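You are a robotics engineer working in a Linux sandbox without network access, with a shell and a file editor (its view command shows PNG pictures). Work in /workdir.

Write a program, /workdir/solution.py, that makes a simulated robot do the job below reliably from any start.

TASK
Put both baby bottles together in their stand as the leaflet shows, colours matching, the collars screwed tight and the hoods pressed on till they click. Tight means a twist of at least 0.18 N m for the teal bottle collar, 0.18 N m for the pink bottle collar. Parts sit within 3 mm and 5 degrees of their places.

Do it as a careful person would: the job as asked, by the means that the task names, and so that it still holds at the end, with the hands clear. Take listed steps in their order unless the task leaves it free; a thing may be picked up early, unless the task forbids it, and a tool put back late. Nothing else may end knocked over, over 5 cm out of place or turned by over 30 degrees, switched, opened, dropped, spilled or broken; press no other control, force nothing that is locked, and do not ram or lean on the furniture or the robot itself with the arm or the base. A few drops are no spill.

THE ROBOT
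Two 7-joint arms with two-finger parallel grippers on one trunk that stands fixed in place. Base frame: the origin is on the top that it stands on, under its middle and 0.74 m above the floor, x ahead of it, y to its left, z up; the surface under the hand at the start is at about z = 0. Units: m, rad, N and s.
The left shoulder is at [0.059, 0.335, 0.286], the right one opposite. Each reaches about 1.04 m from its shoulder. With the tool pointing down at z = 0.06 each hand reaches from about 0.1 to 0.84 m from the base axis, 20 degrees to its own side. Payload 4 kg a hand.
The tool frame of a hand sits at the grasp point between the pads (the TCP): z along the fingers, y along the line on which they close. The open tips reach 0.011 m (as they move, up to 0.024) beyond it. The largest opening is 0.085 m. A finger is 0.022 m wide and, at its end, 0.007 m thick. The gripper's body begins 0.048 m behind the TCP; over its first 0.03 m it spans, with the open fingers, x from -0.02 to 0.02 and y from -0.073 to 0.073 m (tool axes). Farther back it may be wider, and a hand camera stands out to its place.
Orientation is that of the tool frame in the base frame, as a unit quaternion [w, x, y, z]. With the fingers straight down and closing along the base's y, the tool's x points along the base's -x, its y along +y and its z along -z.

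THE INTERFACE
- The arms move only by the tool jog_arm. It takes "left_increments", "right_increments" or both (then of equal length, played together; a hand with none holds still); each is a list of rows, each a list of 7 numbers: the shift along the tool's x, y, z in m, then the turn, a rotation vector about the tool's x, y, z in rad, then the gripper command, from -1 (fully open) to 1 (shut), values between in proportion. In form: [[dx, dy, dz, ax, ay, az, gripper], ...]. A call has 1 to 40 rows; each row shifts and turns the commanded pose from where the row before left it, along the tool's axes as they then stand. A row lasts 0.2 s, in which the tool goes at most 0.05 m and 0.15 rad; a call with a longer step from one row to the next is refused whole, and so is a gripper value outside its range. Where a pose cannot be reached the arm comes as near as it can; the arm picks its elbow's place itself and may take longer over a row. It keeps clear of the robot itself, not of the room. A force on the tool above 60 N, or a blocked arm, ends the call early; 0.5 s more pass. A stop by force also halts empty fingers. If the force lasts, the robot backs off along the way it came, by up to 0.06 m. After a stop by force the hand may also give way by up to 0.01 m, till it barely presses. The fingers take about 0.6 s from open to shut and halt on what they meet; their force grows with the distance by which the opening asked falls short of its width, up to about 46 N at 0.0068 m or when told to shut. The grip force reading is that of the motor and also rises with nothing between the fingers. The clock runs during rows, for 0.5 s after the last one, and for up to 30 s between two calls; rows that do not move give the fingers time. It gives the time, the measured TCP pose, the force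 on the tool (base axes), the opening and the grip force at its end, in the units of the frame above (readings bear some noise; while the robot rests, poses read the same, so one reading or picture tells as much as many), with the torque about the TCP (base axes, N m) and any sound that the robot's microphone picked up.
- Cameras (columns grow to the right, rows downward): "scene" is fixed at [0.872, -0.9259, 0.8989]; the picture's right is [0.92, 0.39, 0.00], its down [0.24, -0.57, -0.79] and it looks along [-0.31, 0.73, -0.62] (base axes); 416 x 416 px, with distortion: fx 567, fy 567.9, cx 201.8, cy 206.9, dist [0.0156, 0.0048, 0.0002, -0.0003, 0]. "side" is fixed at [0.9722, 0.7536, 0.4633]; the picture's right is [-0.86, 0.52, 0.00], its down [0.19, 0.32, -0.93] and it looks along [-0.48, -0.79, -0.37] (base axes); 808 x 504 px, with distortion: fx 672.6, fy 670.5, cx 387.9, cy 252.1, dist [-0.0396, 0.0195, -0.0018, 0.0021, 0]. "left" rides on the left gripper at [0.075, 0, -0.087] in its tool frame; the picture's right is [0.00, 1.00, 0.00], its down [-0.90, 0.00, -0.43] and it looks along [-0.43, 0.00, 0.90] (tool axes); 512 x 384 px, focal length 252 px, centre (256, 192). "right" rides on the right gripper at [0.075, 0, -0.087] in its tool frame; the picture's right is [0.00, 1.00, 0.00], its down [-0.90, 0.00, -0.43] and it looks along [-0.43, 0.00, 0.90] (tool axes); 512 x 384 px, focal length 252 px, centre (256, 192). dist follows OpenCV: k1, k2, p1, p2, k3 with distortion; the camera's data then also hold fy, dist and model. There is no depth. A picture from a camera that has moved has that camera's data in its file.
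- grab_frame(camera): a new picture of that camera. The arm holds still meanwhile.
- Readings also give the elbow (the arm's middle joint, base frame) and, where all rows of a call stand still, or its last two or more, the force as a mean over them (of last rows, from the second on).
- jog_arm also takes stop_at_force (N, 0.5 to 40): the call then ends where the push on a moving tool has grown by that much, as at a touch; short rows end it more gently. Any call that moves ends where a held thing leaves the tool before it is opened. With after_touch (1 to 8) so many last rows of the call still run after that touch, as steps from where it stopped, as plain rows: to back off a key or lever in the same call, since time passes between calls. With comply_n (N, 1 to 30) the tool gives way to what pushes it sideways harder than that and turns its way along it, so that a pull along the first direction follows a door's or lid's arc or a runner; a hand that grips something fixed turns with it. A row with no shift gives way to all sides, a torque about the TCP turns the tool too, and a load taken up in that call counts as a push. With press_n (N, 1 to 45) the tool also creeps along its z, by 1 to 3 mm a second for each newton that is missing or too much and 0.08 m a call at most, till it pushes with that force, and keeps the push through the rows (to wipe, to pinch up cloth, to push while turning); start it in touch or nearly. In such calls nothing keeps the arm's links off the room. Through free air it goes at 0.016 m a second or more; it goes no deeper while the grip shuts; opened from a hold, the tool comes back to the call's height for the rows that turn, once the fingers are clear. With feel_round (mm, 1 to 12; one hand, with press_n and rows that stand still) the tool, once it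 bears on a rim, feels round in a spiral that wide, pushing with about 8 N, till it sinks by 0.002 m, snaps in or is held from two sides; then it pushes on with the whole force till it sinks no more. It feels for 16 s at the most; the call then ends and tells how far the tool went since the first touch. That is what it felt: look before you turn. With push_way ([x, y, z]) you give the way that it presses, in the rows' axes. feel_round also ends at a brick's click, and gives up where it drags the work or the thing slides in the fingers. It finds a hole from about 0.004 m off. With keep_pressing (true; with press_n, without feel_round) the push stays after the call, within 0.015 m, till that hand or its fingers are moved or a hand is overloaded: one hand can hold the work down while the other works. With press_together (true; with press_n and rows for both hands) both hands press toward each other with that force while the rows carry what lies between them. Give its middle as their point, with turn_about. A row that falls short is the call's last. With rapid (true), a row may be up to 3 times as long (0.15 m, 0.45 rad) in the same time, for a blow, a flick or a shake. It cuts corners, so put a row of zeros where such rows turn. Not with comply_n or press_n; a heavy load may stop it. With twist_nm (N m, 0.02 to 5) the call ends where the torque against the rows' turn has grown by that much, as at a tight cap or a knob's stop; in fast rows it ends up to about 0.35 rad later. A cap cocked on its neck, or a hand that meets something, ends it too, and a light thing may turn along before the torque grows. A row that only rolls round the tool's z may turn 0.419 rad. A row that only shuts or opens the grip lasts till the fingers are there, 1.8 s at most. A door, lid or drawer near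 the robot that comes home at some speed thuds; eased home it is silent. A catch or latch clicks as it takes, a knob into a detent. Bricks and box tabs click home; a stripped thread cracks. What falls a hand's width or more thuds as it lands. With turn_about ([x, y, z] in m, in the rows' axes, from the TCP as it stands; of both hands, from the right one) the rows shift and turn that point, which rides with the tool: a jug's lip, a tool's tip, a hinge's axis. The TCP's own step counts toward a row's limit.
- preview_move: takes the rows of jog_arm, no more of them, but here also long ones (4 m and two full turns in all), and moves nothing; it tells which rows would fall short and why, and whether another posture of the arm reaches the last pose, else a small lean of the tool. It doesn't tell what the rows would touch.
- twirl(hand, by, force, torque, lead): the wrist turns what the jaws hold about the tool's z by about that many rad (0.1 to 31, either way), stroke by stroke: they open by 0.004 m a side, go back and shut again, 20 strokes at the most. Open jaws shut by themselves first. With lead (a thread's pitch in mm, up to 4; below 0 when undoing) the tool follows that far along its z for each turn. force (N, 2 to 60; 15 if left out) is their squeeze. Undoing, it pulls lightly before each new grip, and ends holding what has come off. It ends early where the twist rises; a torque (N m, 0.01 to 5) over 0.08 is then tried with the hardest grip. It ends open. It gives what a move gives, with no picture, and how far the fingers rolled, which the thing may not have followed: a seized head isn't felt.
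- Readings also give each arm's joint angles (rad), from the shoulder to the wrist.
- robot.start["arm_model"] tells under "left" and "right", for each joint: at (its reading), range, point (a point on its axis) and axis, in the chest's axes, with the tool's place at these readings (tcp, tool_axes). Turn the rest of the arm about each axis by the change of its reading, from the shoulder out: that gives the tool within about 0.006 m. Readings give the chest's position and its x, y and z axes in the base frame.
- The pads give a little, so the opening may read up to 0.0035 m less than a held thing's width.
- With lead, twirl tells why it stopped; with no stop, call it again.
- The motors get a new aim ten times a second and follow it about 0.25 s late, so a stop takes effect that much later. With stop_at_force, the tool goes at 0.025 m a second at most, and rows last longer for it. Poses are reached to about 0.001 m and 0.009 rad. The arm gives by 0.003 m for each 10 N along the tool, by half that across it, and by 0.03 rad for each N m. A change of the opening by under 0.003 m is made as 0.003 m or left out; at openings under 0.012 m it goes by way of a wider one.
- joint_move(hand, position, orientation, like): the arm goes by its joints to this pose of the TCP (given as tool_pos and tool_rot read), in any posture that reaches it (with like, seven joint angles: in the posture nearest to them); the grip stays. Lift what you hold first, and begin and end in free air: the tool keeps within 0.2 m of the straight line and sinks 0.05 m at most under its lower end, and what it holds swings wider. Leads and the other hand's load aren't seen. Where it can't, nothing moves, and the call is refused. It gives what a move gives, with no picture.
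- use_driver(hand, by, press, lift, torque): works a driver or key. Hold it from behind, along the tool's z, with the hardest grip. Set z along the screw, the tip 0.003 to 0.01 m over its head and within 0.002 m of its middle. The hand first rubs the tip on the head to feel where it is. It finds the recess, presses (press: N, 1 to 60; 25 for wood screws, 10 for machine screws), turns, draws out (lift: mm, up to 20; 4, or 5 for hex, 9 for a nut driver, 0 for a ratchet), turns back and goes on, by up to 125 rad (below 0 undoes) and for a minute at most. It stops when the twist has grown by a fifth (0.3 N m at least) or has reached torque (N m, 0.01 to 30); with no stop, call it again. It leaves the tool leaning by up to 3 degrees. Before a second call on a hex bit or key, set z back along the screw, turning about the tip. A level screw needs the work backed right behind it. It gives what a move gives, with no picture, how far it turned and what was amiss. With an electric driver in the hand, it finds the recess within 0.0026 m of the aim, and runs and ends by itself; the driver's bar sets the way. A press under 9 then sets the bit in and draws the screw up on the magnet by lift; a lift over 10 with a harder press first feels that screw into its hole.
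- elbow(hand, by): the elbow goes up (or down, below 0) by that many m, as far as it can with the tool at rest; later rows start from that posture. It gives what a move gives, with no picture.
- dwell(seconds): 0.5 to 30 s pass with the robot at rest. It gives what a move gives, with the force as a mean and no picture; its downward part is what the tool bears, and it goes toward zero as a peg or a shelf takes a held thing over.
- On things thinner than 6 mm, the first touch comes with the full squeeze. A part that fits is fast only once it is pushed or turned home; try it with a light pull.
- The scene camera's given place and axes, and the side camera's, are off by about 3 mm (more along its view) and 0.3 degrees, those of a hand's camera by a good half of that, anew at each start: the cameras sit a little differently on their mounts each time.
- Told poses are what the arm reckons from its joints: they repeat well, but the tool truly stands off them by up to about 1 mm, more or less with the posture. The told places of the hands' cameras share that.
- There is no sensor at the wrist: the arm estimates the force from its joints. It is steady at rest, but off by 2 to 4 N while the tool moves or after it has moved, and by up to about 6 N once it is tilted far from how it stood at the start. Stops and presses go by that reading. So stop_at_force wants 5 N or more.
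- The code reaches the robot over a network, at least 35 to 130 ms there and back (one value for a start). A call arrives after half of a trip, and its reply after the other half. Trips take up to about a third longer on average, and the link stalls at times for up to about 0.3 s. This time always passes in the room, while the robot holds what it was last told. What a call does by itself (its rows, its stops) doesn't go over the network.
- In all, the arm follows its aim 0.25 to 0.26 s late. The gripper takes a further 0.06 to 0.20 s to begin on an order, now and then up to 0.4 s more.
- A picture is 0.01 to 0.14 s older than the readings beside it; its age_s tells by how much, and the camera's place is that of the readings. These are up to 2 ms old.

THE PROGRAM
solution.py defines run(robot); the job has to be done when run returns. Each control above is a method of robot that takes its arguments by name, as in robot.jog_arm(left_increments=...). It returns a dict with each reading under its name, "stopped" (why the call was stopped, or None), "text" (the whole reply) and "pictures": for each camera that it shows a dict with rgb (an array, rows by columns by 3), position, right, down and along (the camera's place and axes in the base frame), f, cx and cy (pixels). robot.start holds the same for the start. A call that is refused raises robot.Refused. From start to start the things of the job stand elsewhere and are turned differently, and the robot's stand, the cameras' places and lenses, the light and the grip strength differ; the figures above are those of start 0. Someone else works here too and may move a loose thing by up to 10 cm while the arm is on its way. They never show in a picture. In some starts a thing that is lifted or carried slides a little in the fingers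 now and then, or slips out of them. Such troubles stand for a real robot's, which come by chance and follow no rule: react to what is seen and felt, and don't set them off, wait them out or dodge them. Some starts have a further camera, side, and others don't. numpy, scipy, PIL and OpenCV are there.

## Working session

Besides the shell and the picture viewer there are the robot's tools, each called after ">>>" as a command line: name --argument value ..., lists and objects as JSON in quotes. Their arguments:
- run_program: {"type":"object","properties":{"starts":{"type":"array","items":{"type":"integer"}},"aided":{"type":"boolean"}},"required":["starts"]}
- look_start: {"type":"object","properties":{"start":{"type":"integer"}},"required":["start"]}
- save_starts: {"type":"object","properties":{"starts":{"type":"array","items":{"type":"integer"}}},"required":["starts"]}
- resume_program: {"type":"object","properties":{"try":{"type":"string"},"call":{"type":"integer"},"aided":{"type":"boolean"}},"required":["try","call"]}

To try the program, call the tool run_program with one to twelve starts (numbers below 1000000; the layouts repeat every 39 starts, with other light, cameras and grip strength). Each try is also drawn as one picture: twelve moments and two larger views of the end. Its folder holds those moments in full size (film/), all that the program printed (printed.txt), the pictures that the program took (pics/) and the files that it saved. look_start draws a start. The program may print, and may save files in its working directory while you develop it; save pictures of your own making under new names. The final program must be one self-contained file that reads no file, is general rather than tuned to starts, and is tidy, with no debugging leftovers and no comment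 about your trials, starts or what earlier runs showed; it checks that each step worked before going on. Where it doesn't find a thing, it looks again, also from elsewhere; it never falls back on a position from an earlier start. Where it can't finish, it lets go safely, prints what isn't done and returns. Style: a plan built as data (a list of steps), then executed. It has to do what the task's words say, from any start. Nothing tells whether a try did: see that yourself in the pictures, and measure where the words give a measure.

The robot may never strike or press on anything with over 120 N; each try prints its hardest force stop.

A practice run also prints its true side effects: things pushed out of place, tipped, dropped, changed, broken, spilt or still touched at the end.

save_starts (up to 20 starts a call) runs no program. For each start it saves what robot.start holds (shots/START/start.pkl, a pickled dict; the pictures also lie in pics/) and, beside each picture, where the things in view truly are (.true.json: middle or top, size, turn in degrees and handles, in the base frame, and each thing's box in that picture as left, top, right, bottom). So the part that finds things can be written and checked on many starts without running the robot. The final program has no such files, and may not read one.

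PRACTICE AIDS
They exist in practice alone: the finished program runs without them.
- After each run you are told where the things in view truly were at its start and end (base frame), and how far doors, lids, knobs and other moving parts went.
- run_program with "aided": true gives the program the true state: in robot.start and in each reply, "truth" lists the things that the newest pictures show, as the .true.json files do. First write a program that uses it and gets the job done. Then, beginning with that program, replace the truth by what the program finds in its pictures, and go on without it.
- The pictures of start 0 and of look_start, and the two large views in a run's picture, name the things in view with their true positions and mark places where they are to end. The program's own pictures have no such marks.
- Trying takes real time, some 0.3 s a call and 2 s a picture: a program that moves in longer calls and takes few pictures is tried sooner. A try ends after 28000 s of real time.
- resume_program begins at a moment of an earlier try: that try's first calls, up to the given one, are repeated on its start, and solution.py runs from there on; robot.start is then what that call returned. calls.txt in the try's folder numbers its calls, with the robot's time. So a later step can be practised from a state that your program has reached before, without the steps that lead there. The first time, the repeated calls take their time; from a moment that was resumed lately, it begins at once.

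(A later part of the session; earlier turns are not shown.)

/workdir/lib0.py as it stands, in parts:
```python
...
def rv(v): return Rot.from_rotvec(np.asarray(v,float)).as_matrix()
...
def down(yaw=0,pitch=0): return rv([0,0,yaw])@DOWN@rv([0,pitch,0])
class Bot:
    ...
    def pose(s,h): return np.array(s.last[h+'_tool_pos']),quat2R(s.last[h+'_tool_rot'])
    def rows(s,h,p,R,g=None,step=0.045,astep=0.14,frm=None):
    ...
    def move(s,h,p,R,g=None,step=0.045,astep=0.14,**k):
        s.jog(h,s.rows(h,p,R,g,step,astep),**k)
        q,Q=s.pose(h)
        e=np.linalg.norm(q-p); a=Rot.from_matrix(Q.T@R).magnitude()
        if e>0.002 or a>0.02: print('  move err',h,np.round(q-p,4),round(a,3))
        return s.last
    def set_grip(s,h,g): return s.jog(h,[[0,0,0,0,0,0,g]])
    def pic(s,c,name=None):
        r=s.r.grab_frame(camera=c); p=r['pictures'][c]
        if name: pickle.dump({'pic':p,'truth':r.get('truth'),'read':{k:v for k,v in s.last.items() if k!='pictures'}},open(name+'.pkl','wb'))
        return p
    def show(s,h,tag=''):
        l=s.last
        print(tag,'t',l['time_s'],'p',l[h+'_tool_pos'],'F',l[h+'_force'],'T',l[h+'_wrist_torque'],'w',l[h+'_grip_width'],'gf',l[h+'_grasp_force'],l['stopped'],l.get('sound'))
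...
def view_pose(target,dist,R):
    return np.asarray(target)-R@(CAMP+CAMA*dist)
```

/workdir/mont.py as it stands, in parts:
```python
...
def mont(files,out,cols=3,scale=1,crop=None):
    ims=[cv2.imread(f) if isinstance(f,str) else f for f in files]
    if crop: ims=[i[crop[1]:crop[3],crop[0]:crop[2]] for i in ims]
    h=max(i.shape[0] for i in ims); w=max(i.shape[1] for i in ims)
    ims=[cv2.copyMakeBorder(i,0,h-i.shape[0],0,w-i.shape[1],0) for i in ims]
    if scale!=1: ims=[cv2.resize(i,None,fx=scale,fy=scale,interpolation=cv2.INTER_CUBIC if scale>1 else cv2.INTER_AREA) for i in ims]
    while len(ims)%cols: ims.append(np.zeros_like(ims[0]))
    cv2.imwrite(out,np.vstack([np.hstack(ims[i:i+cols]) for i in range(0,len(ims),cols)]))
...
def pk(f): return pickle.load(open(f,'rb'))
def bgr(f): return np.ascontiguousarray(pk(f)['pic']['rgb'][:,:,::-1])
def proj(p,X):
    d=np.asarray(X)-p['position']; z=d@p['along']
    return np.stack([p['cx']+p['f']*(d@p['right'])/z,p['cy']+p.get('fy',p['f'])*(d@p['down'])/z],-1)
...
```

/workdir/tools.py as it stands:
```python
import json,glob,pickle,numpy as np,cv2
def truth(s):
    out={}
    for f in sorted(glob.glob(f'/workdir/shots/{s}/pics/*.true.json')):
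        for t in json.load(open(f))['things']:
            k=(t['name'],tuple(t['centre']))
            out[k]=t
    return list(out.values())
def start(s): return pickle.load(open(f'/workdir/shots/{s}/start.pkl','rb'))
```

>>> resume_program --try "006_start0" --call 160 --aided true

```text
start 0: the program ran to its end; ended at 271 s after 98 calls; force stops 0; side effects: none; picture: runs/007_start0/film.png
truly, at the start (base frame, m): bottle stand middle [0.457, 0.046, 0.015], turned 135.0 degrees; teal baby bottle middle [0.359, -0.176, 0.058], turned -18.0 degrees; bottle vent middle [0.371, -0.316, 0.063], turned 85.0 degrees; bottle nipple middle [0.445, -0.157, 0.026], turned 178.0 degrees; pink baby bottle middle [0.45, 0.368, 0.058], turned -179.0 degrees; bottle vent middle [0.355, 0.345, 0.063], turned 90.0 degrees; bottle nipple middle [0.45, 0.292, 0.03], turned 95.0 degrees; teal bottle collar middle [0.529, -0.183, 0.02], turned 151.0 degrees; teal bottle hood middle [0.58, -0.281, 0.034], turned -124.0 degrees; pink bottle collar middle [0.529, 0.31, 0.02], turned 170.0 degrees; pink bottle hood middle [0.578, 0.215, 0.031], turned -131.0 degrees; right bottle parts board middle [0.439, 0.295, 0.041], turned 90.0 degrees; baby bottle leaflet middle [0.185, -0.025, 0.133], turned 89.0 degrees; left bottle parts board middle [0.46, -0.273, 0.041], turned 85.0 degrees; small laundry bin middle [0.295, 0.535, 0.038], turned 90.0 degrees; orange t-shirt middle [0.283, 0.542, 0.033], its own corners (two of the hem, then the upper outer ends) [[0.338, 0.573, 0.006], [0.327, 0.507, 0.006], [0.302, 0.458, 0.008], [0.255, 0.566, 0.005]], the middle of its top edge [0.283, 0.48, 0.031], 21% lying open
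truly, at the end (base frame, m): bottle stand middle [0.457, 0.046, 0.015], turned 135.0 degrees; teal baby bottle middle [0.346, -0.166, 0.058], turned -18.0 degrees; bottle vent middle [0.359, -0.305, 0.063], turned 83.0 degrees; bottle nipple middle [0.44, -0.151, 0.027], turned 168.0 degrees; pink baby bottle middle [0.418, 0.086, 0.056], turned 37.0 degrees; bottle vent middle [0.419, 0.086, 0.079], turned -61.0 degrees; bottle nipple middle [0.419, 0.086, 0.128], turned -54.0 degrees; teal bottle collar middle [0.522, -0.178, 0.02], turned 149.0 degrees; teal bottle hood middle [0.57, -0.277, 0.034], turned -125.0 degrees; pink bottle collar middle [0.418, 0.086, 0.104], turned 141.0 degrees; pink bottle hood middle [0.418, 0.086, 0.134], turned -166.0 degrees; baby bottle leaflet middle [0.185, -0.025, 0.133], turned 89.0 degrees; left bottle parts board middle [0.449, -0.265, 0.041], turned 83.0 degrees; right bottle parts board middle [0.439, 0.295, 0.041], turned 90.0 degrees
 z 0.1124 Fz 30.8 Tz 0.34 w 0.0536 B -148.0 C 0.094 rel 105.0 S 135.0  
 up z 0.1124 Fz 12.3 Tz 0.09 w 0.0536 B -148.0 C 0.094 rel 105.0 S 135.0  
open z 0.1124 Fz -0.1 Tz 0.02 w 0.0724 B -148.0 C 0.094 rel 105.0 S 135.0  
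open2 z 0.1126 Fz 0.1 Tz 0.01 w 0.0724 B -148.0 C 0.094 rel 105.0 S 135.0  
  move err left [ 0.0007 -0.0005 -0.0048] 0.003
grip z 0.1147 Fz 1.4 Tz 0.1 w 0.0536 B -148.0 C 0.094 rel 105.0 S 135.0  
 turn40 z 0.1075 Fz 36.2 Tz 0.55 w 0.0532 B 171.0 C 0.094 rel 104.0 S 135.0  
 turn40 z 0.1005 Fz 35.4 Tz 0.54 w 0.0532 B 126.0 C 0.094 rel 104.0 S 135.0  
 turn40 z 0.1004 Fz 39.9 Tz 0.55 w 0.0532 B 80.0 C 0.094 rel 104.0 S 135.0  
 turn40 z 0.1004 Fz 39.5 Tz 0.5 w 0.0532 B 35.0 C 0.094 rel 103.0 S 135.0  
 rest z 0.1004 Fz 39.8 Tz 0.07 w 0.0532 B 34.0 C 0.094 rel 103.0 S 135.0  
 up z 0.1005 Fz 14.9 Tz 0.11 w 0.0532 B 34.0 C 0.094 rel 103.0 S 135.0  
open z 0.1007 Fz -0.7 Tz 0.13 w 0.0728 B 34.0 C 0.094 rel 103.0 S 135.0  
open2 z 0.1007 Fz -0.6 Tz 0.12 w 0.0728 B 34.0 C 0.094 rel 103.0 S 135.0  
  move err left [-0.0012  0.0008 -0.0063] 0.007
hood t 247.6 p [0.5771, 0.215, 0.0458] F [0.2, -1.2, 3.7] T [0.07, 0.29, 0.09] w 0.0512 gf 39.9 None None
over z 0.1711 Fz 0.8 Tz 0.12 w 0.0564 B 34.0 C 0.094 rel 103.0 S 135.0  ([0.123, 0.189], 13)
STOP stopped in row 6 (left hand): the force on the tool changed by as much as was asked; the commanded pose now lies on the row's line, as far along as the tool got
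  move err left [0.0011 0.0002 0.0302] 0.004
touch z 0.1602 Fz 1.9 Tz 0.06 w 0.0564 B 34.0 C 0.094 rel 103.0 S 135.0 stopped in row 6 (left hand): the force on the tool changed by as much as was asked; the commanded pose now lies on the row's line, as far along as the tool got ([0.113, 0.178], 13)
press8 z 0.16 Fz 7.1 Tz -0.06 w 0.0564 B 33.0 C 0.094 rel 104.0 S 135.0  ([0.113, 0.177], 12)
press14 z 0.1588 Fz 14.4 Tz 0.07 w 0.0564 B 33.0 C 0.093 rel 104.0 S 135.0  ([0.113, 0.174], 10)
press20 z 0.1511 Fz 17.9 Tz -0.06 w 0.0545 B 35.0 C 0.093 rel 104.0 S 135.0  ([0.115, 0.166], 0)
press26 z 0.1493 Fz 24.9 Tz -0.05 w 0.0545 B 36.0 C 0.092 rel 104.0 S 135.0  ([0.113, 0.166], 3)
press32 z 0.1475 Fz 31.3 Tz 0.15 w 0.0548 B 36.0 C 0.092 rel 104.0 S 135.0  ([0.111, 0.167], 5)
press40 z 0.129 Fz 25.0 Tz -0.09 w 0.0532 B 38.0 C 0.093 rel 104.0 S 135.0  ([0.107, 0.167], 8)
open z 0.1287 Fz -0.3 Tz 0.04 w 0.0853 B 37.0 C 0.094 rel 104.0 S 135.0  ([0.109, 0.159], 0)
end z 0.2188 Fz 0.4 Tz 0.13 w 0.0853 B 37.0 C 0.094 rel 104.0 S 135.0  ([0.109, 0.159], 0)
```

```bash
cd /workdir; tail -3 runs/006_start0/calls.txt
```

```text
159 168.0 s grab_frame
160 169.4 s jog_arm
161 169.5 s grab_frame
```

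```bash
cd /workdir; head -22 runs/007_start0/printed.txt | cut -c1-200; python3 -c "
from mont import *
mont([bgr(f'runs/007_start0/{k}.pkl') for k in ['turn32','turn40','over','touch','press14','press20','press32','press40','open','end']],'tmp/a.png',5,2,(176,90,336,300))
"
```

```text
  move err left [-0.0013  0.0001 -0.0088] 0.01
grip z 0.1155 Fz 1.8 Tz 0.21 w 0.0545 B -171.0 C 0.094 rel 108.0 S 135.0  
 turn25 z 0.1141 Fz 24.6 Tz 0.46 w 0.0548 B 146.0 C 0.094 rel 107.0 S 135.0  
 turn25 z 0.112 Fz 24.0 Tz 0.37 w 0.0548 B 103.0 C 0.094 rel 107.0 S 135.0  
 turn25 z 0.105 Fz 19.3 Tz 0.35 w 0.0536 B 70.0 C 0.094 rel 107.0 S 135.0  
 turn25 z 0.1036 Fz 25.2 Tz 0.35 w 0.0528 B 29.0 C 0.094 rel 106.0 S 135.0  
 rest z 0.1033 Fz 24.7 Tz 0.14 w 0.0528 B 28.0 C 0.094 rel 107.0 S 135.0  
 up z 0.1032 Fz 8.7 Tz 0.21 w 0.0528 B 28.0 C 0.094 rel 107.0 S 135.0  
open z 0.1032 Fz 2.0 Tz 0.15 w 0.0728 B 28.0 C 0.094 rel 107.0 S 135.0  
open2 z 0.1033 Fz 1.9 Tz 0.15 w 0.0728 B 28.0 C 0.094 rel 107.0 S 135.0  
  move err left [ 0.0001  0.0005 -0.0029] 0.0
grip z 0.1159 Fz 0.8 Tz 0.08 w 0.054 B 28.0 C 0.094 rel 107.0 S 135.0  
 turn32 z 0.1129 Fz 32.2 Tz 0.42 w 0.0532 B -11.0 C 0.094 rel 106.0 S 135.0  
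 turn32 z 0.1128 Fz 34.6 Tz 0.34 w 0.0532 B -57.0 C 0.094 rel 106.0 S 135.0  
 turn32 z 0.1125 Fz 31.7 Tz 0.51 w 0.0536 B -102.0 C 0.094 rel 105.0 S 135.0  
 turn32 z 0.1124 Fz 31.4 Tz 0.75 w 0.0536 B -147.0 C 0.094 rel 105.0 S 135.0  
 rest z 0.1124 Fz 30.8 Tz 0.34 w 0.0536 B -148.0 C 0.094 rel 105.0 S 135.0  
 up z 0.1124 Fz 12.3 Tz 0.09 w 0.0536 B -148.0 C 0.094 rel 105.0 S 135.0  
open z 0.1124 Fz -0.1 Tz 0.02 w 0.0724 B -148.0 C 0.094 rel 105.0 S 135.0  
open2 z 0.1126 Fz 0.1 Tz 0.01 w 0.0724 B -148.0 C 0.094 rel 105.0 S 135.0  
  move err left [ 0.0007 -0.0005 -0.0048] 0.003
grip z 0.1147 Fz 1.4 Tz 0.1 w 0.0536 B -148.0 C 0.094 rel 105.0 S 135.0  
```

View /workdir/tmp/a.png

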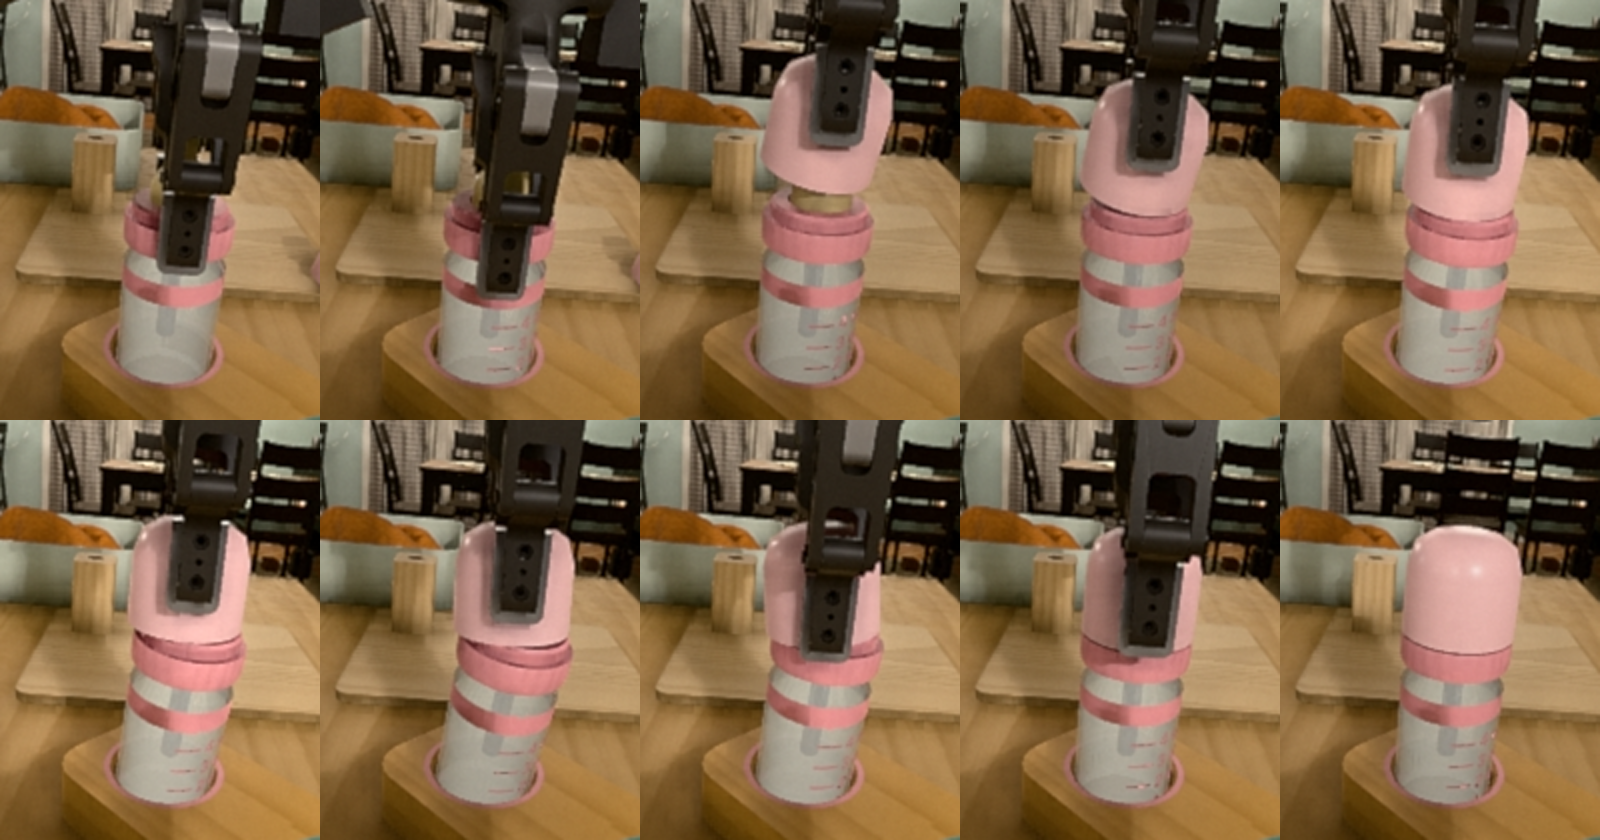

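```bash
cd /workdir
cat > exp6.py <<'EOF'
def txt(r): return ' ; '.join(l for l in r['text'].split('\n') if not any(l.startswith(k) for k in('right_','left_','chest','time','stops so','left joints')))
def run(robot):
    b=Bot(robot); h='left'; b.grip[h]=1
    oj=b.jog
    def jog(*a,**k):
        r=oj(*a,**k)
        if txt(r): print('     >>',txt(r)[:150])
        return r
    b.jog=jog
    hole=np.array([0.457-0.055*.7071,0.046+0.055*.7071,0])
    def st(tag,full=False):
        r=robot.grab_frame(camera='right'); T={t['name']:t for t in r['truth'] if 'yaw' in t and np.linalg.norm(np.array(t['centre'][:2])-hole[:2])<0.06}
        B,C,S=T['pink baby bottle'],T['pink bottle collar'],T['bottle stand']; l=b.last
        print(tag,'z',l[h+'_tool_pos'][2],'Fz',l[h+'_force'][2],'Tz',l[h+'_wrist_torque'][2],'w',l[h+'_grip_width'],'B',B['yaw'],B['tilt'],'C',C['foot_top_z'][0],'rel',(C['yaw']-B['yaw'])%360,(T['pink bottle hood']['foot_top_z'],T['pink bottle hood']['tilt']) if 'pink bottle hood' in T else '')
        pickle.dump({'pic':r['pictures']['right'],'read':b.last},open(tag.strip()+'.pkl','wb'))
    b.set_grip(h,-0.7)
    for k,(F,zc) in enumerate(((15,0.100),(25,0.0975),(25,0.095))):
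        b.move(h,hole+[0,0,0.16],b.pose(h)[1])
        b.jog(h,[[0,0,0,0,0,-0.4,-0.7]]*(11)); b.move(h,hole+[0,0,0.15],b.pose(h)[1]); b.move(h,hole+[0,0,zc+0.015+0.0225],b.pose(h)[1]); b.set_grip(h,1); st('grip%d'%k)
        for i in range(4):
            b.jog(h,[[0,0,0,0,0,0.11,1]]*10,press_n=F); st(' turn%d'%k)
        b.jog(h,[[0,0,-0.0003*F,0,0,0,1]]); st(' up')
        b.set_grip(h,-0.7); st('open')
    b.move(h,hole+[0,0,0.22],down()); b.pic(h,'collar_done')
    R=rv(np.array([-1,0,0])*0)@down(0.8)
    R=rv(np.array([0.6,0.8,0])*0.26)@down(0.8)
    p=np.array([0.578,0.215,0.031])-R[:,2]*0.012
    b.move(h,[p[0],p[1],0.22],down(0.8),-1);b.move(h,p-R[:,2]*0.05,R);b.move(h,p,R,step=0.01); b.set_grip(h,1); b.show(h,'hood')
    b.move(h,[p[0],p[1],0.22],R); b.pic(h,'hood_lift');b.move(h,hole+[0,0,0.22],down()); b.move(h,hole+[0,0,0.17],down()); st('over')
    b.move(h,hole+[0,0,0.13],down(),step=0.003,stop_at_force=6); st('touch')
    b.set_grip(h,-0.8); st('open'); b.move(h,hole+[0,0,0.21],down()); b.set_grip(h,1); st('shut');  b.move(h,hole+[0,0,0.17],down(),step=0.003,stop_at_force=6); st('touch2')
    for F in (8,12,16,20,25,30,36,44):
        b.jog(h,[[0,0,0,0,0,0,1]]*8,press_n=F); st('press%d'%F)
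    b.jog(h,[[0,0,-0.04,0,0,0,1]]); b.set_grip(h,-1); st('end'); b.pic(h,'hood_done')
    b.move(h,hole+[0,0,0.146],down()); b.set_grip(h,0.); b.jog(h,[[0,0,-0.004,0,0,0,0]]*3); st('pull')
EOF
cat lib0.py exp6.py > solution.py
```

```text
(no output)
```

>>> resume_program --try "005_start0" --call 66 --aided true

```text
start 0: the program ran to its end; ended at 194 s after 99 calls; force stops 0; side effects: pink hood is still touched; picture: runs/008_start0/film.png
truly, at the start (base frame, m): bottle stand middle [0.457, 0.046, 0.015], turned 135.0 degrees; teal baby bottle middle [0.359, -0.176, 0.058], turned -18.0 degrees; bottle vent middle [0.371, -0.316, 0.063], turned 85.0 degrees; bottle nipple middle [0.445, -0.157, 0.026], turned 178.0 degrees; pink baby bottle middle [0.45, 0.368, 0.058], turned -179.0 degrees; bottle vent middle [0.355, 0.345, 0.063], turned 90.0 degrees; bottle nipple middle [0.45, 0.292, 0.03], turned 95.0 degrees; teal bottle collar middle [0.529, -0.183, 0.02], turned 151.0 degrees; teal bottle hood middle [0.58, -0.281, 0.034], turned -124.0 degrees; pink bottle collar middle [0.529, 0.31, 0.02], turned 170.0 degrees; pink bottle hood middle [0.578, 0.215, 0.031], turned -131.0 degrees; right bottle parts board middle [0.439, 0.295, 0.041], turned 90.0 degrees; baby bottle leaflet middle [0.185, -0.025, 0.133], turned 89.0 degrees; left bottle parts board middle [0.46, -0.273, 0.041], turned 85.0 degrees; small laundry bin middle [0.295, 0.535, 0.038], turned 90.0 degrees; orange t-shirt middle [0.283, 0.542, 0.033], its own corners (two of the hem, then the upper outer ends) [[0.338, 0.573, 0.006], [0.327, 0.507, 0.006], [0.302, 0.458, 0.008], [0.255, 0.566, 0.005]], the middle of its top edge [0.283, 0.48, 0.031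], 21% lying open
truly, at the end (base frame, m): bottle stand middle [0.457, 0.046, 0.015], turned 135.0 degrees; teal baby bottle middle [0.346, -0.166, 0.058], turned -18.0 degrees; bottle vent middle [0.359, -0.305, 0.063], turned 83.0 degrees; bottle nipple middle [0.44, -0.151, 0.027], turned 168.0 degrees; pink baby bottle middle [0.419, 0.085, 0.068], turned -25.0 degrees; bottle vent middle [0.42, 0.085, 0.091], turned -122.0 degrees; bottle nipple middle [0.42, 0.085, 0.14], turned -113.0 degrees; teal bottle collar middle [0.522, -0.178, 0.02], turned 149.0 degrees; teal bottle hood middle [0.57, -0.277, 0.034], turned -125.0 degrees; pink bottle collar middle [0.419, 0.085, 0.116], turned 83.0 degrees; pink bottle hood middle [0.419, 0.085, 0.145], turned -177.0 degrees; baby bottle leaflet middle [0.185, -0.025, 0.133], turned 89.0 degrees; left bottle parts board middle [0.449, -0.265, 0.041], turned 83.0 degrees; right bottle parts board middle [0.439, 0.295, 0.041], turned 90.0 degrees
0476 B 38.0 0 C 0.094 rel 108.0 
 turn2 z 0.1301 Fz 26.1 Tz 0.41 w 0.0476 B -25.0 1 C 0.094 rel 108.0 
 up z 0.1301 Fz 11.4 Tz -0.04 w 0.0476 B -25.0 1 C 0.094 rel 107.0 
open z 0.1302 Fz 1.3 Tz -0.07 w 0.0721 B -25.0 0 C 0.094 rel 107.0 
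  move err left [-0.0002 -0.0001 -0.0058] 0.007
  move err left [-0.0012 -0.0003  0.0021] 0.006
hood t 154.4 p [0.5804, 0.2129, 0.0428] F [1.4, -0.3, 1.2] T [-0.13, 0.18, 0.26] w 0.0488 gf 42.7 None None
over z 0.1702 Fz 1.4 Tz 0.18 w 0.0548 B -25.0 0 C 0.094 rel 107.0 ([0.131, 0.187], 6)
STOP stopped in row 8 (left hand): the force on the tool changed by as much as was asked; the commanded pose now lies on the row's line, as far along as the tool got
     >> stopped in row 8 (left hand): the force on the tool changed by as much as was asked; the commanded pose now lies on the row's line, as far along as th
  move err left [-0.0005  0.0001  0.0232] 0.007
touch z 0.1532 Fz 1.2 Tz 0.17 w 0.0548 B -25.0 0 C 0.094 rel 107.0 ([0.115, 0.169], 4)
open z 0.1533 Fz 1.3 Tz 0.16 w 0.0768 B -25.0 0 C 0.094 rel 107.0 ([0.109, 0.159], 0)
shut z 0.2102 Fz 0.9 Tz 0.19 w 0.0 B -25.0 0 C 0.094 rel 107.0 ([0.109, 0.159], 0)
STOP stopped in row 11 (left hand): the force on the tool changed by as much as was asked; the commanded pose now lies on the row's line, as far along as the tool got
     >> stopped in row 11 (left hand): the force on the tool changed by as much as was asked; the commanded pose now lies on the row's line, as far along as t
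  move err left [0.0002 0.     0.0131] 0.006
touch2 z 0.1831 Fz 3.6 Tz 0.29 w 0.0 B -25.0 0 C 0.094 rel 107.0 ([0.109, 0.159], 0)
press8 z 0.1832 Fz 8.9 Tz 0.33 w 0.0 B -25.0 0 C 0.094 rel 107.0 ([0.109, 0.159], 0)
press12 z 0.1831 Fz 12.1 Tz 0.3 w 0.0 B -25.0 0 C 0.094 rel 107.0 ([0.109, 0.159], 0)
press16 z 0.1831 Fz 16.1 Tz 0.25 w 0.0 B -25.0 0 C 0.094 rel 107.0 ([0.109, 0.159], 0)
press20 z 0.1831 Fz 19.5 Tz 0.11 w 0.0 B -25.0 0 C 0.094 rel 107.0 ([0.109, 0.159], 0)
press25 z 0.1831 Fz 25.0 Tz 0.13 w 0.0 B -25.0 0 C 0.094 rel 108.0 ([0.109, 0.159], 1)
press30 z 0.1829 Fz 29.7 Tz -0.01 w 0.0 B -25.0 0 C 0.094 rel 108.0 ([0.108, 0.159], 1)
     >> heard: snap
press36 z 0.1816 Fz 35.1 Tz -0.01 w 0.0 B -25.0 0 C 0.094 rel 108.0 ([0.108, 0.158], 1)
press44 z 0.1816 Fz 44.5 Tz -0.01 w 0.0 B -25.0 1 C 0.094 rel 108.0 ([0.107, 0.158], 1)
end z 0.2004 Fz 2.1 Tz 0.06 w 0.0848 B -25.0 0 C 0.094 rel 108.0 ([0.108, 0.158], 0)
pull z 0.1583 Fz -0.6 Tz 0.01 w 0.0548 B -25.0 0 C 0.106 rel 108.0 ([0.12, 0.17], 0)
```

```bash
cd /workdir; head -32 runs/008_start0/printed.txt | cut -c1-160
```

```text
grip0 z 0.1373 Fz 2.1 Tz 0.19 w 0.0464 B -179.0 1 C 0.1 rel 297.0 
 turn0 z 0.1364 Fz 15.7 Tz 0.05 w 0.0464 B 179.0 0 C 0.099 rel 236.0 
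 turn0 z 0.1356 Fz 12.3 Tz 0.07 w 0.0464 B 178.0 0 C 0.098 rel 175.0 
 turn0 z 0.1348 Fz 12.7 Tz 0.2 w 0.0464 B 177.0 0 C 0.098 rel 112.0 
 turn0 z 0.1341 Fz 12.9 Tz 0.13 w 0.0464 B 177.0 0 C 0.097 rel 49.0 
 up z 0.1343 Fz 4.8 Tz 0.16 w 0.0464 B 177.0 0 C 0.097 rel 49.0 
open z 0.1343 Fz 0.1 Tz 0.15 w 0.0724 B 177.0 0 C 0.097 rel 49.0 
grip1 z 0.1357 Fz 2.4 Tz -0.06 w 0.048 B 177.0 0 C 0.097 rel 49.0 
 turn1 z 0.134 Fz 25.0 Tz 0.23 w 0.0476 B 176.0 0 C 0.096 rel 348.0 
 turn1 z 0.133 Fz 25.0 Tz 0.07 w 0.0476 B 175.0 0 C 0.095 rel 286.0 
 turn1 z 0.1321 Fz 24.7 Tz 0.27 w 0.0476 B 175.0 1 C 0.095 rel 223.0 
 turn1 z 0.1314 Fz 25.0 Tz 0.04 w 0.0476 B 175.0 1 C 0.094 rel 160.0 
 up z 0.1316 Fz 9.4 Tz 0.01 w 0.0476 B 175.0 1 C 0.094 rel 160.0 
open z 0.1316 Fz 0.7 Tz 0.04 w 0.0724 B 175.0 0 C 0.094 rel 160.0 
  move err left [ 0.0005  0.0008 -0.0046] 0.011
grip2 z 0.1326 Fz 1.7 Tz 0.25 w 0.0476 B 175.0 0 C 0.094 rel 160.0 
 turn2 z 0.1306 Fz 25.0 Tz 0.43 w 0.0476 B 162.0 1 C 0.094 rel 110.0 
 turn2 z 0.1303 Fz 25.7 Tz 0.58 w 0.0476 B 100.0 1 C 0.094 rel 109.0 
 turn2 z 0.1301 Fz 24.8 Tz 0.47 w 0.0476 B 38.0 0 C 0.094 rel 108.0 
 turn2 z 0.1301 Fz 26.1 Tz 0.41 w 0.0476 B -25.0 1 C 0.094 rel 108.0 
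 up z 0.1301 Fz 11.4 Tz -0.04 w 0.0476 B -25.0 1 C 0.094 rel 107.0 
open z 0.1302 Fz 1.3 Tz -0.07 w 0.0721 B -25.0 0 C 0.094 rel 107.0 
  move err left [-0.0002 -0.0001 -0.0058] 0.007
  move err left [-0.0012 -0.0003  0.0021] 0.006
hood t 154.4 p [0.5804, 0.2129, 0.0428] F [1.4, -0.3, 1.2] T [-0.13, 0.18, 0.26] w 0.0488 gf 42.7 None None
over z 0.1702 Fz 1.4 Tz 0.18 w 0.0548 B -25.0 0 C 0.094 rel 107.0 ([0.131, 0.187], 6)
STOP stopped in row 8 (left hand): the force on the tool changed by as much as was asked; the commanded pose now lies on the row's line, as far along as the too
     >> stopped in row 8 (left hand): the force on the tool changed by as much as was asked; the commanded pose now lies on the row's line, as far along as th
  move err left [-0.0005  0.0001  0.0232] 0.007
touch z 0.1532 Fz 1.2 Tz 0.17 w 0.0548 B -25.0 0 C 0.094 rel 107.0 ([0.115, 0.169], 4)
open z 0.1533 Fz 1.3 Tz 0.16 w 0.0768 B -25.0 0 C 0.094 rel 107.0 ([0.109, 0.159], 0)
shut z 0.2102 Fz 0.9 Tz 0.19 w 0.0 B -25.0 0 C 0.094 rel 107.0 ([0.109, 0.159], 0)
```

```bash
cd /workdir
cat > colstat.py <<'EOF'
from tools import *
from mont import *
import collections
W,H=1100,900
can=np.full((H,W,3),255,np.uint8)
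col={'wood':(0,0,0),'board':(128,128,128),'stand':(0,80,160),'nip':(0,200,200),'vent':(255,0,0),'pc':(120,0,255),'ph':(255,120,255),'tc':(120,120,0),'th':(220,220,0),'bot':(0,200,0),'leaf':(0,0,255)}
S=collections.defaultdict(list)
for s in range(39):
    d=start(s);T=truth(s)
    for c in('left','right'):
        p=d['pictures'][c]; im=cv2.GaussianBlur(p['rgb'].astype(np.float32),(0,0),0.8)+4
        L=np.log(im); F=np.dstack([L[...,0]-L[...,1],L[...,2]-L[...,1],L[...,1]])
        ref=np.median(F[:200].reshape(-1,3),0)
        def add(k,X):
            u,v=np.round(proj(p,X)).astype(int)
            if 5<u<507 and 5<v<215:
                f=F[v,u]-ref; S[k].append(np.r_[f,im[v,u]])
        S['ref'].append(np.r_[ref,np.median(im[:200].reshape(-1,3),0)])
        for t in T:
            n=t['name'];X=np.array(t['centre'])
            for o in ([0,0,0],[.006,0,0],[-.006,0,0],[0,.006,0],[0,-.006,0]):
                if 'nipple' in n: add('nip',X+o+[0,0,-.005])
                if 'vent' in n: add('vent',X+o+[0,0,.027])
                if 'hood' in n: add(n[0]+'h',X+np.array(o)*2.5)
                if 'collar' in n and any(o): add(n[0]+'c',X+np.array(o)*3.4+[0,0,.01])
                if 'baby bottle'==n[-11:]: add('bot',X+o+[0,0,-.02])
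                if 'stand' in n: add('stand',X+o+[0,0,.015])
                if 'board' in n: add('board',X*[1,1,0]+np.array(o)*6+[0,0,.009])
for k,v in S.items():
    v=np.array(v); print(k,len(v),*[np.round(np.percentile(v[:,i],[3,50,97]),2) for i in range(3)],np.median(v[:,3:],0).round())
    if k in col:
        for f in v: cv2.circle(can,(int(750+f[0]*450),int(700-f[1]*450)),2,col[k],-1)
cv2.line(can,(750,0),(750,H),(0,0,0));cv2.line(can,(0,700),(W,700),(0,0,0))
cv2.imwrite('tmp/a.png',can)
EOF
python3 colstat.py
```

```text
ref 78 [0.18 0.26 0.32] [-0.71 -0.55 -0.42] [4.49 4.73 4.99] [145. 113.  64.]
stand 361 [-0.02  0.04  0.08] [-0.5  -0.22  0.16] [-0.09  0.06  0.27] [165. 124.  57.]
nip 263 [-0.13 -0.07 -0.03] [-0.15  0.04  0.27] [-0.09  0.15  0.46] [162. 138.  85.]
bot 430 [-0.39 -0.21  0.14] [0.28 0.4  0.54] [-0.17  0.19  0.39] [145. 135. 117.]
vent 360 [-1.86 -0.94 -0.53] [0.72 0.88 1.04] [-1.03 -0.34 -0.04] [ 40.  77. 105.]
tc 108 [-1.31 -1.04 -0.4 ] [0.27 0.42 0.54] [-0.32  0.02  0.43] [ 58. 122. 109.]
pc 137 [0.04 0.17 0.22] [0.19 0.5  0.63] [-0.18  0.03  0.16] [181. 118. 112.]
board 455 [-0.81 -0.05  0.08] [-0.08  0.14  0.47] [-0.4   0.15  0.36] [161. 131.  89.]
th 78 [-0.53 -0.49 -0.42] [0.34 0.42 0.58] [0.05 0.26 0.46] [120. 150. 134.]
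ph 69 [-0.04 -0.    0.04] [0.41 0.51 0.63] [0.11 0.3  0.42] [194. 150. 141.]
```

View /workdir/tmp/a.png

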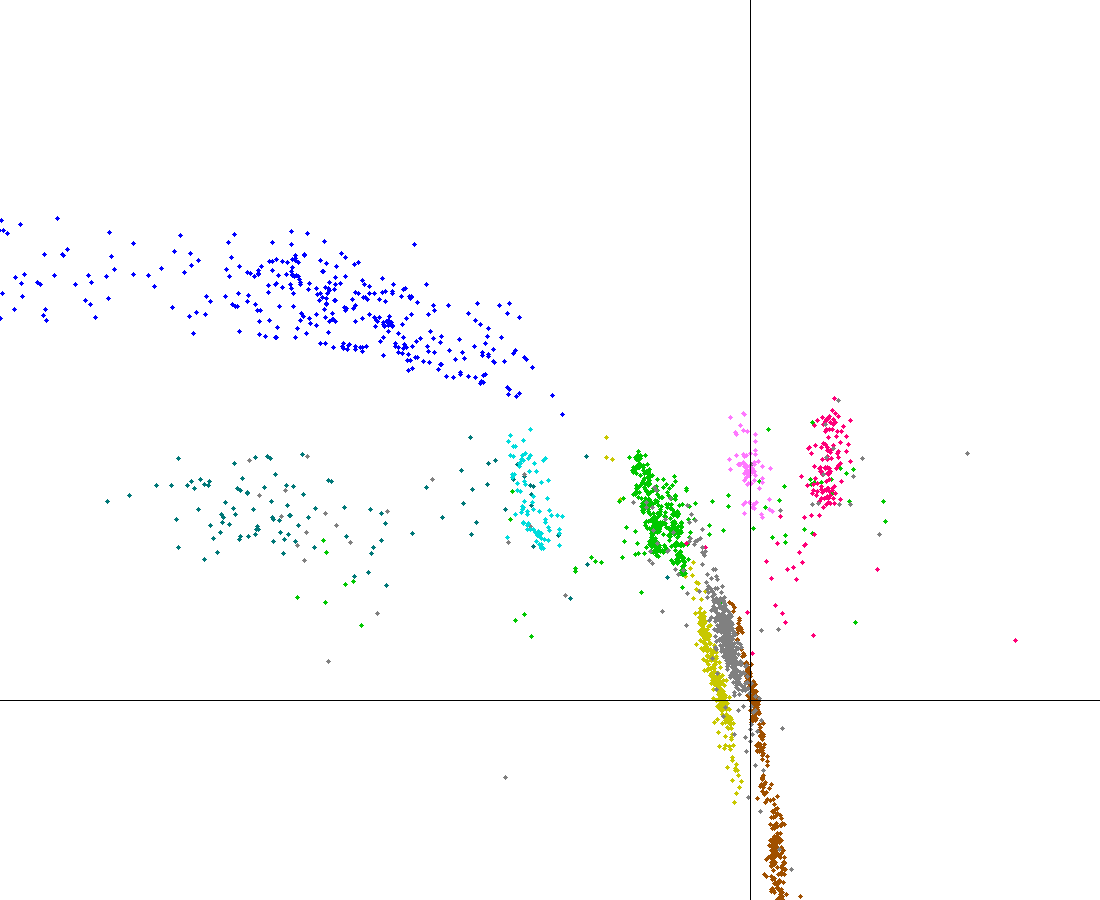

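```bash
cd /workdir && cat > t1.py <<'EOF'
from tools import *
from mont import *
def feat(p):
    im=cv2.GaussianBlur(p['rgb'].astype(np.float32),(0,0),0.8)+4
    L=np.log(im); a=L[...,0]-L[...,1]; b=L[...,2]-L[...,1]
    return a,b,L[...,1],im
out=[]
P=[start(s)['pictures'][c] for s,c in((26,'left'),(29,'right'),(35,'left'))]+[pk('runs/003_start0/nip1.pkl')['pic']]
for p in P:
    a,b,l,im=feat(p)
    a0,b0=np.median(a[:200]),np.median(b[:200])
    y=(a-a0)+0.2*(b-b0)
    R,G,B=im[...,0],im[...,1],im[...,2]
    hue=(G-B)/(R-B+1e-3); hue-=np.median(hue[:200])
    g=lambda x:cv2.cvtColor(np.clip(x,0,255).astype(np.uint8),cv2.COLOR_GRAY2BGR)
    out+=[p['rgb'][:280,:,::-1],g(128-y*1200)[:280],g(128+hue*900)[:280]]
mont(out,'tmp/a.png',3)
EOF
python3 t1.py
```

```text
(no output)
```

View /workdir/tmp/a.png

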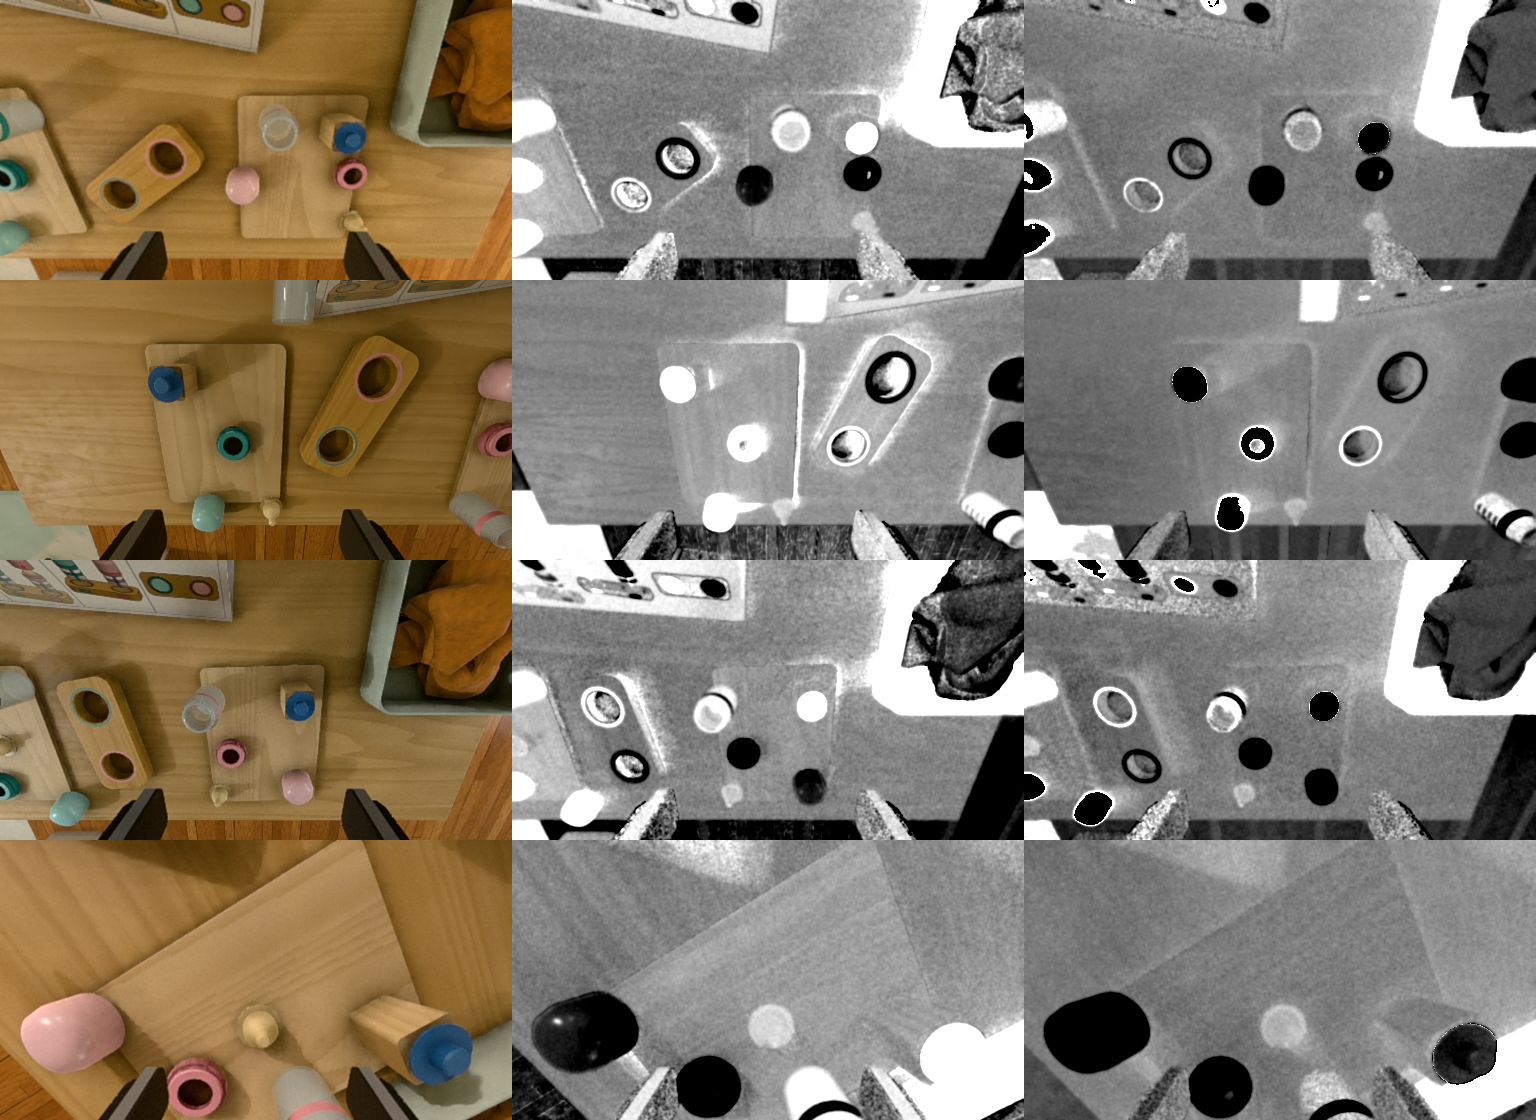

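```bash
cd /workdir
cat > exp7.py <<'EOF'
def gw(w): return float(np.clip(1-2*w/0.085,-1,1))
def Rcam(along,up):
    a=np.array(along,float);a/=np.linalg.norm(a); u=np.array(up,float);u-=a*(u@a);u/=np.linalg.norm(u)
    d=-u; r=np.cross(d,a)
    C=np.array([[0,1,0],[-CAMA[2],0,CAMA[0]],CAMA]).T
    return np.array([r,d,a]).T@C.T
def run(robot):
    b=Bot(robot); h='left'
    show=np.array([0.5,0.15,0.27])
    Rr=Rcam([0,1,0],[0,0,1])
    b.move(h,[0.45,0.3,0.3],down())
    b.move('right',[0.5,-0.25,0.36],down(0.9))
    b.move('right',view_pose(show+[0,0,0.11],0.33,Rr),Rr)
    for yaw,tag in((-np.pi/2,'f'),(0,'s')):
        b.move(h,show,down(yaw))
        for w in (0.085,0.055,0.03,0.0):
            b.set_grip(h,gw(w)); b.pic('right','%s%d'%(tag,w*1000)); print(tag,w,b.last['left_grip_width'])
            if tag=='s': b.pic('left','own%d'%(w*1000))
    # settling
    for tgt in ([0.55,0.25,0.25],[0.45,0.2,0.2],[0.45,0.2,0.15],[0.452,0.2,0.15],[0.452,0.201,0.15],[0.6,0.2,0.2]):
        b.jog(h,b.rows(h,tgt,down(),frm=(np.array(prev),down()) if 'prev' in dir() else None)); prev=tgt
        e=[np.round((b.pose(h)[0]-tgt)*1000,1)]
        for i in range(3):
            b.jog(h,[[0,0,0,0,0,0,1]]); e.append(np.round((b.pose(h)[0]-tgt)*1000,1))
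        print(*e,round(b.last['time_s'],1))
EOF
cat lib0.py exp7.py > solution.py
```

```text
(no output)
```

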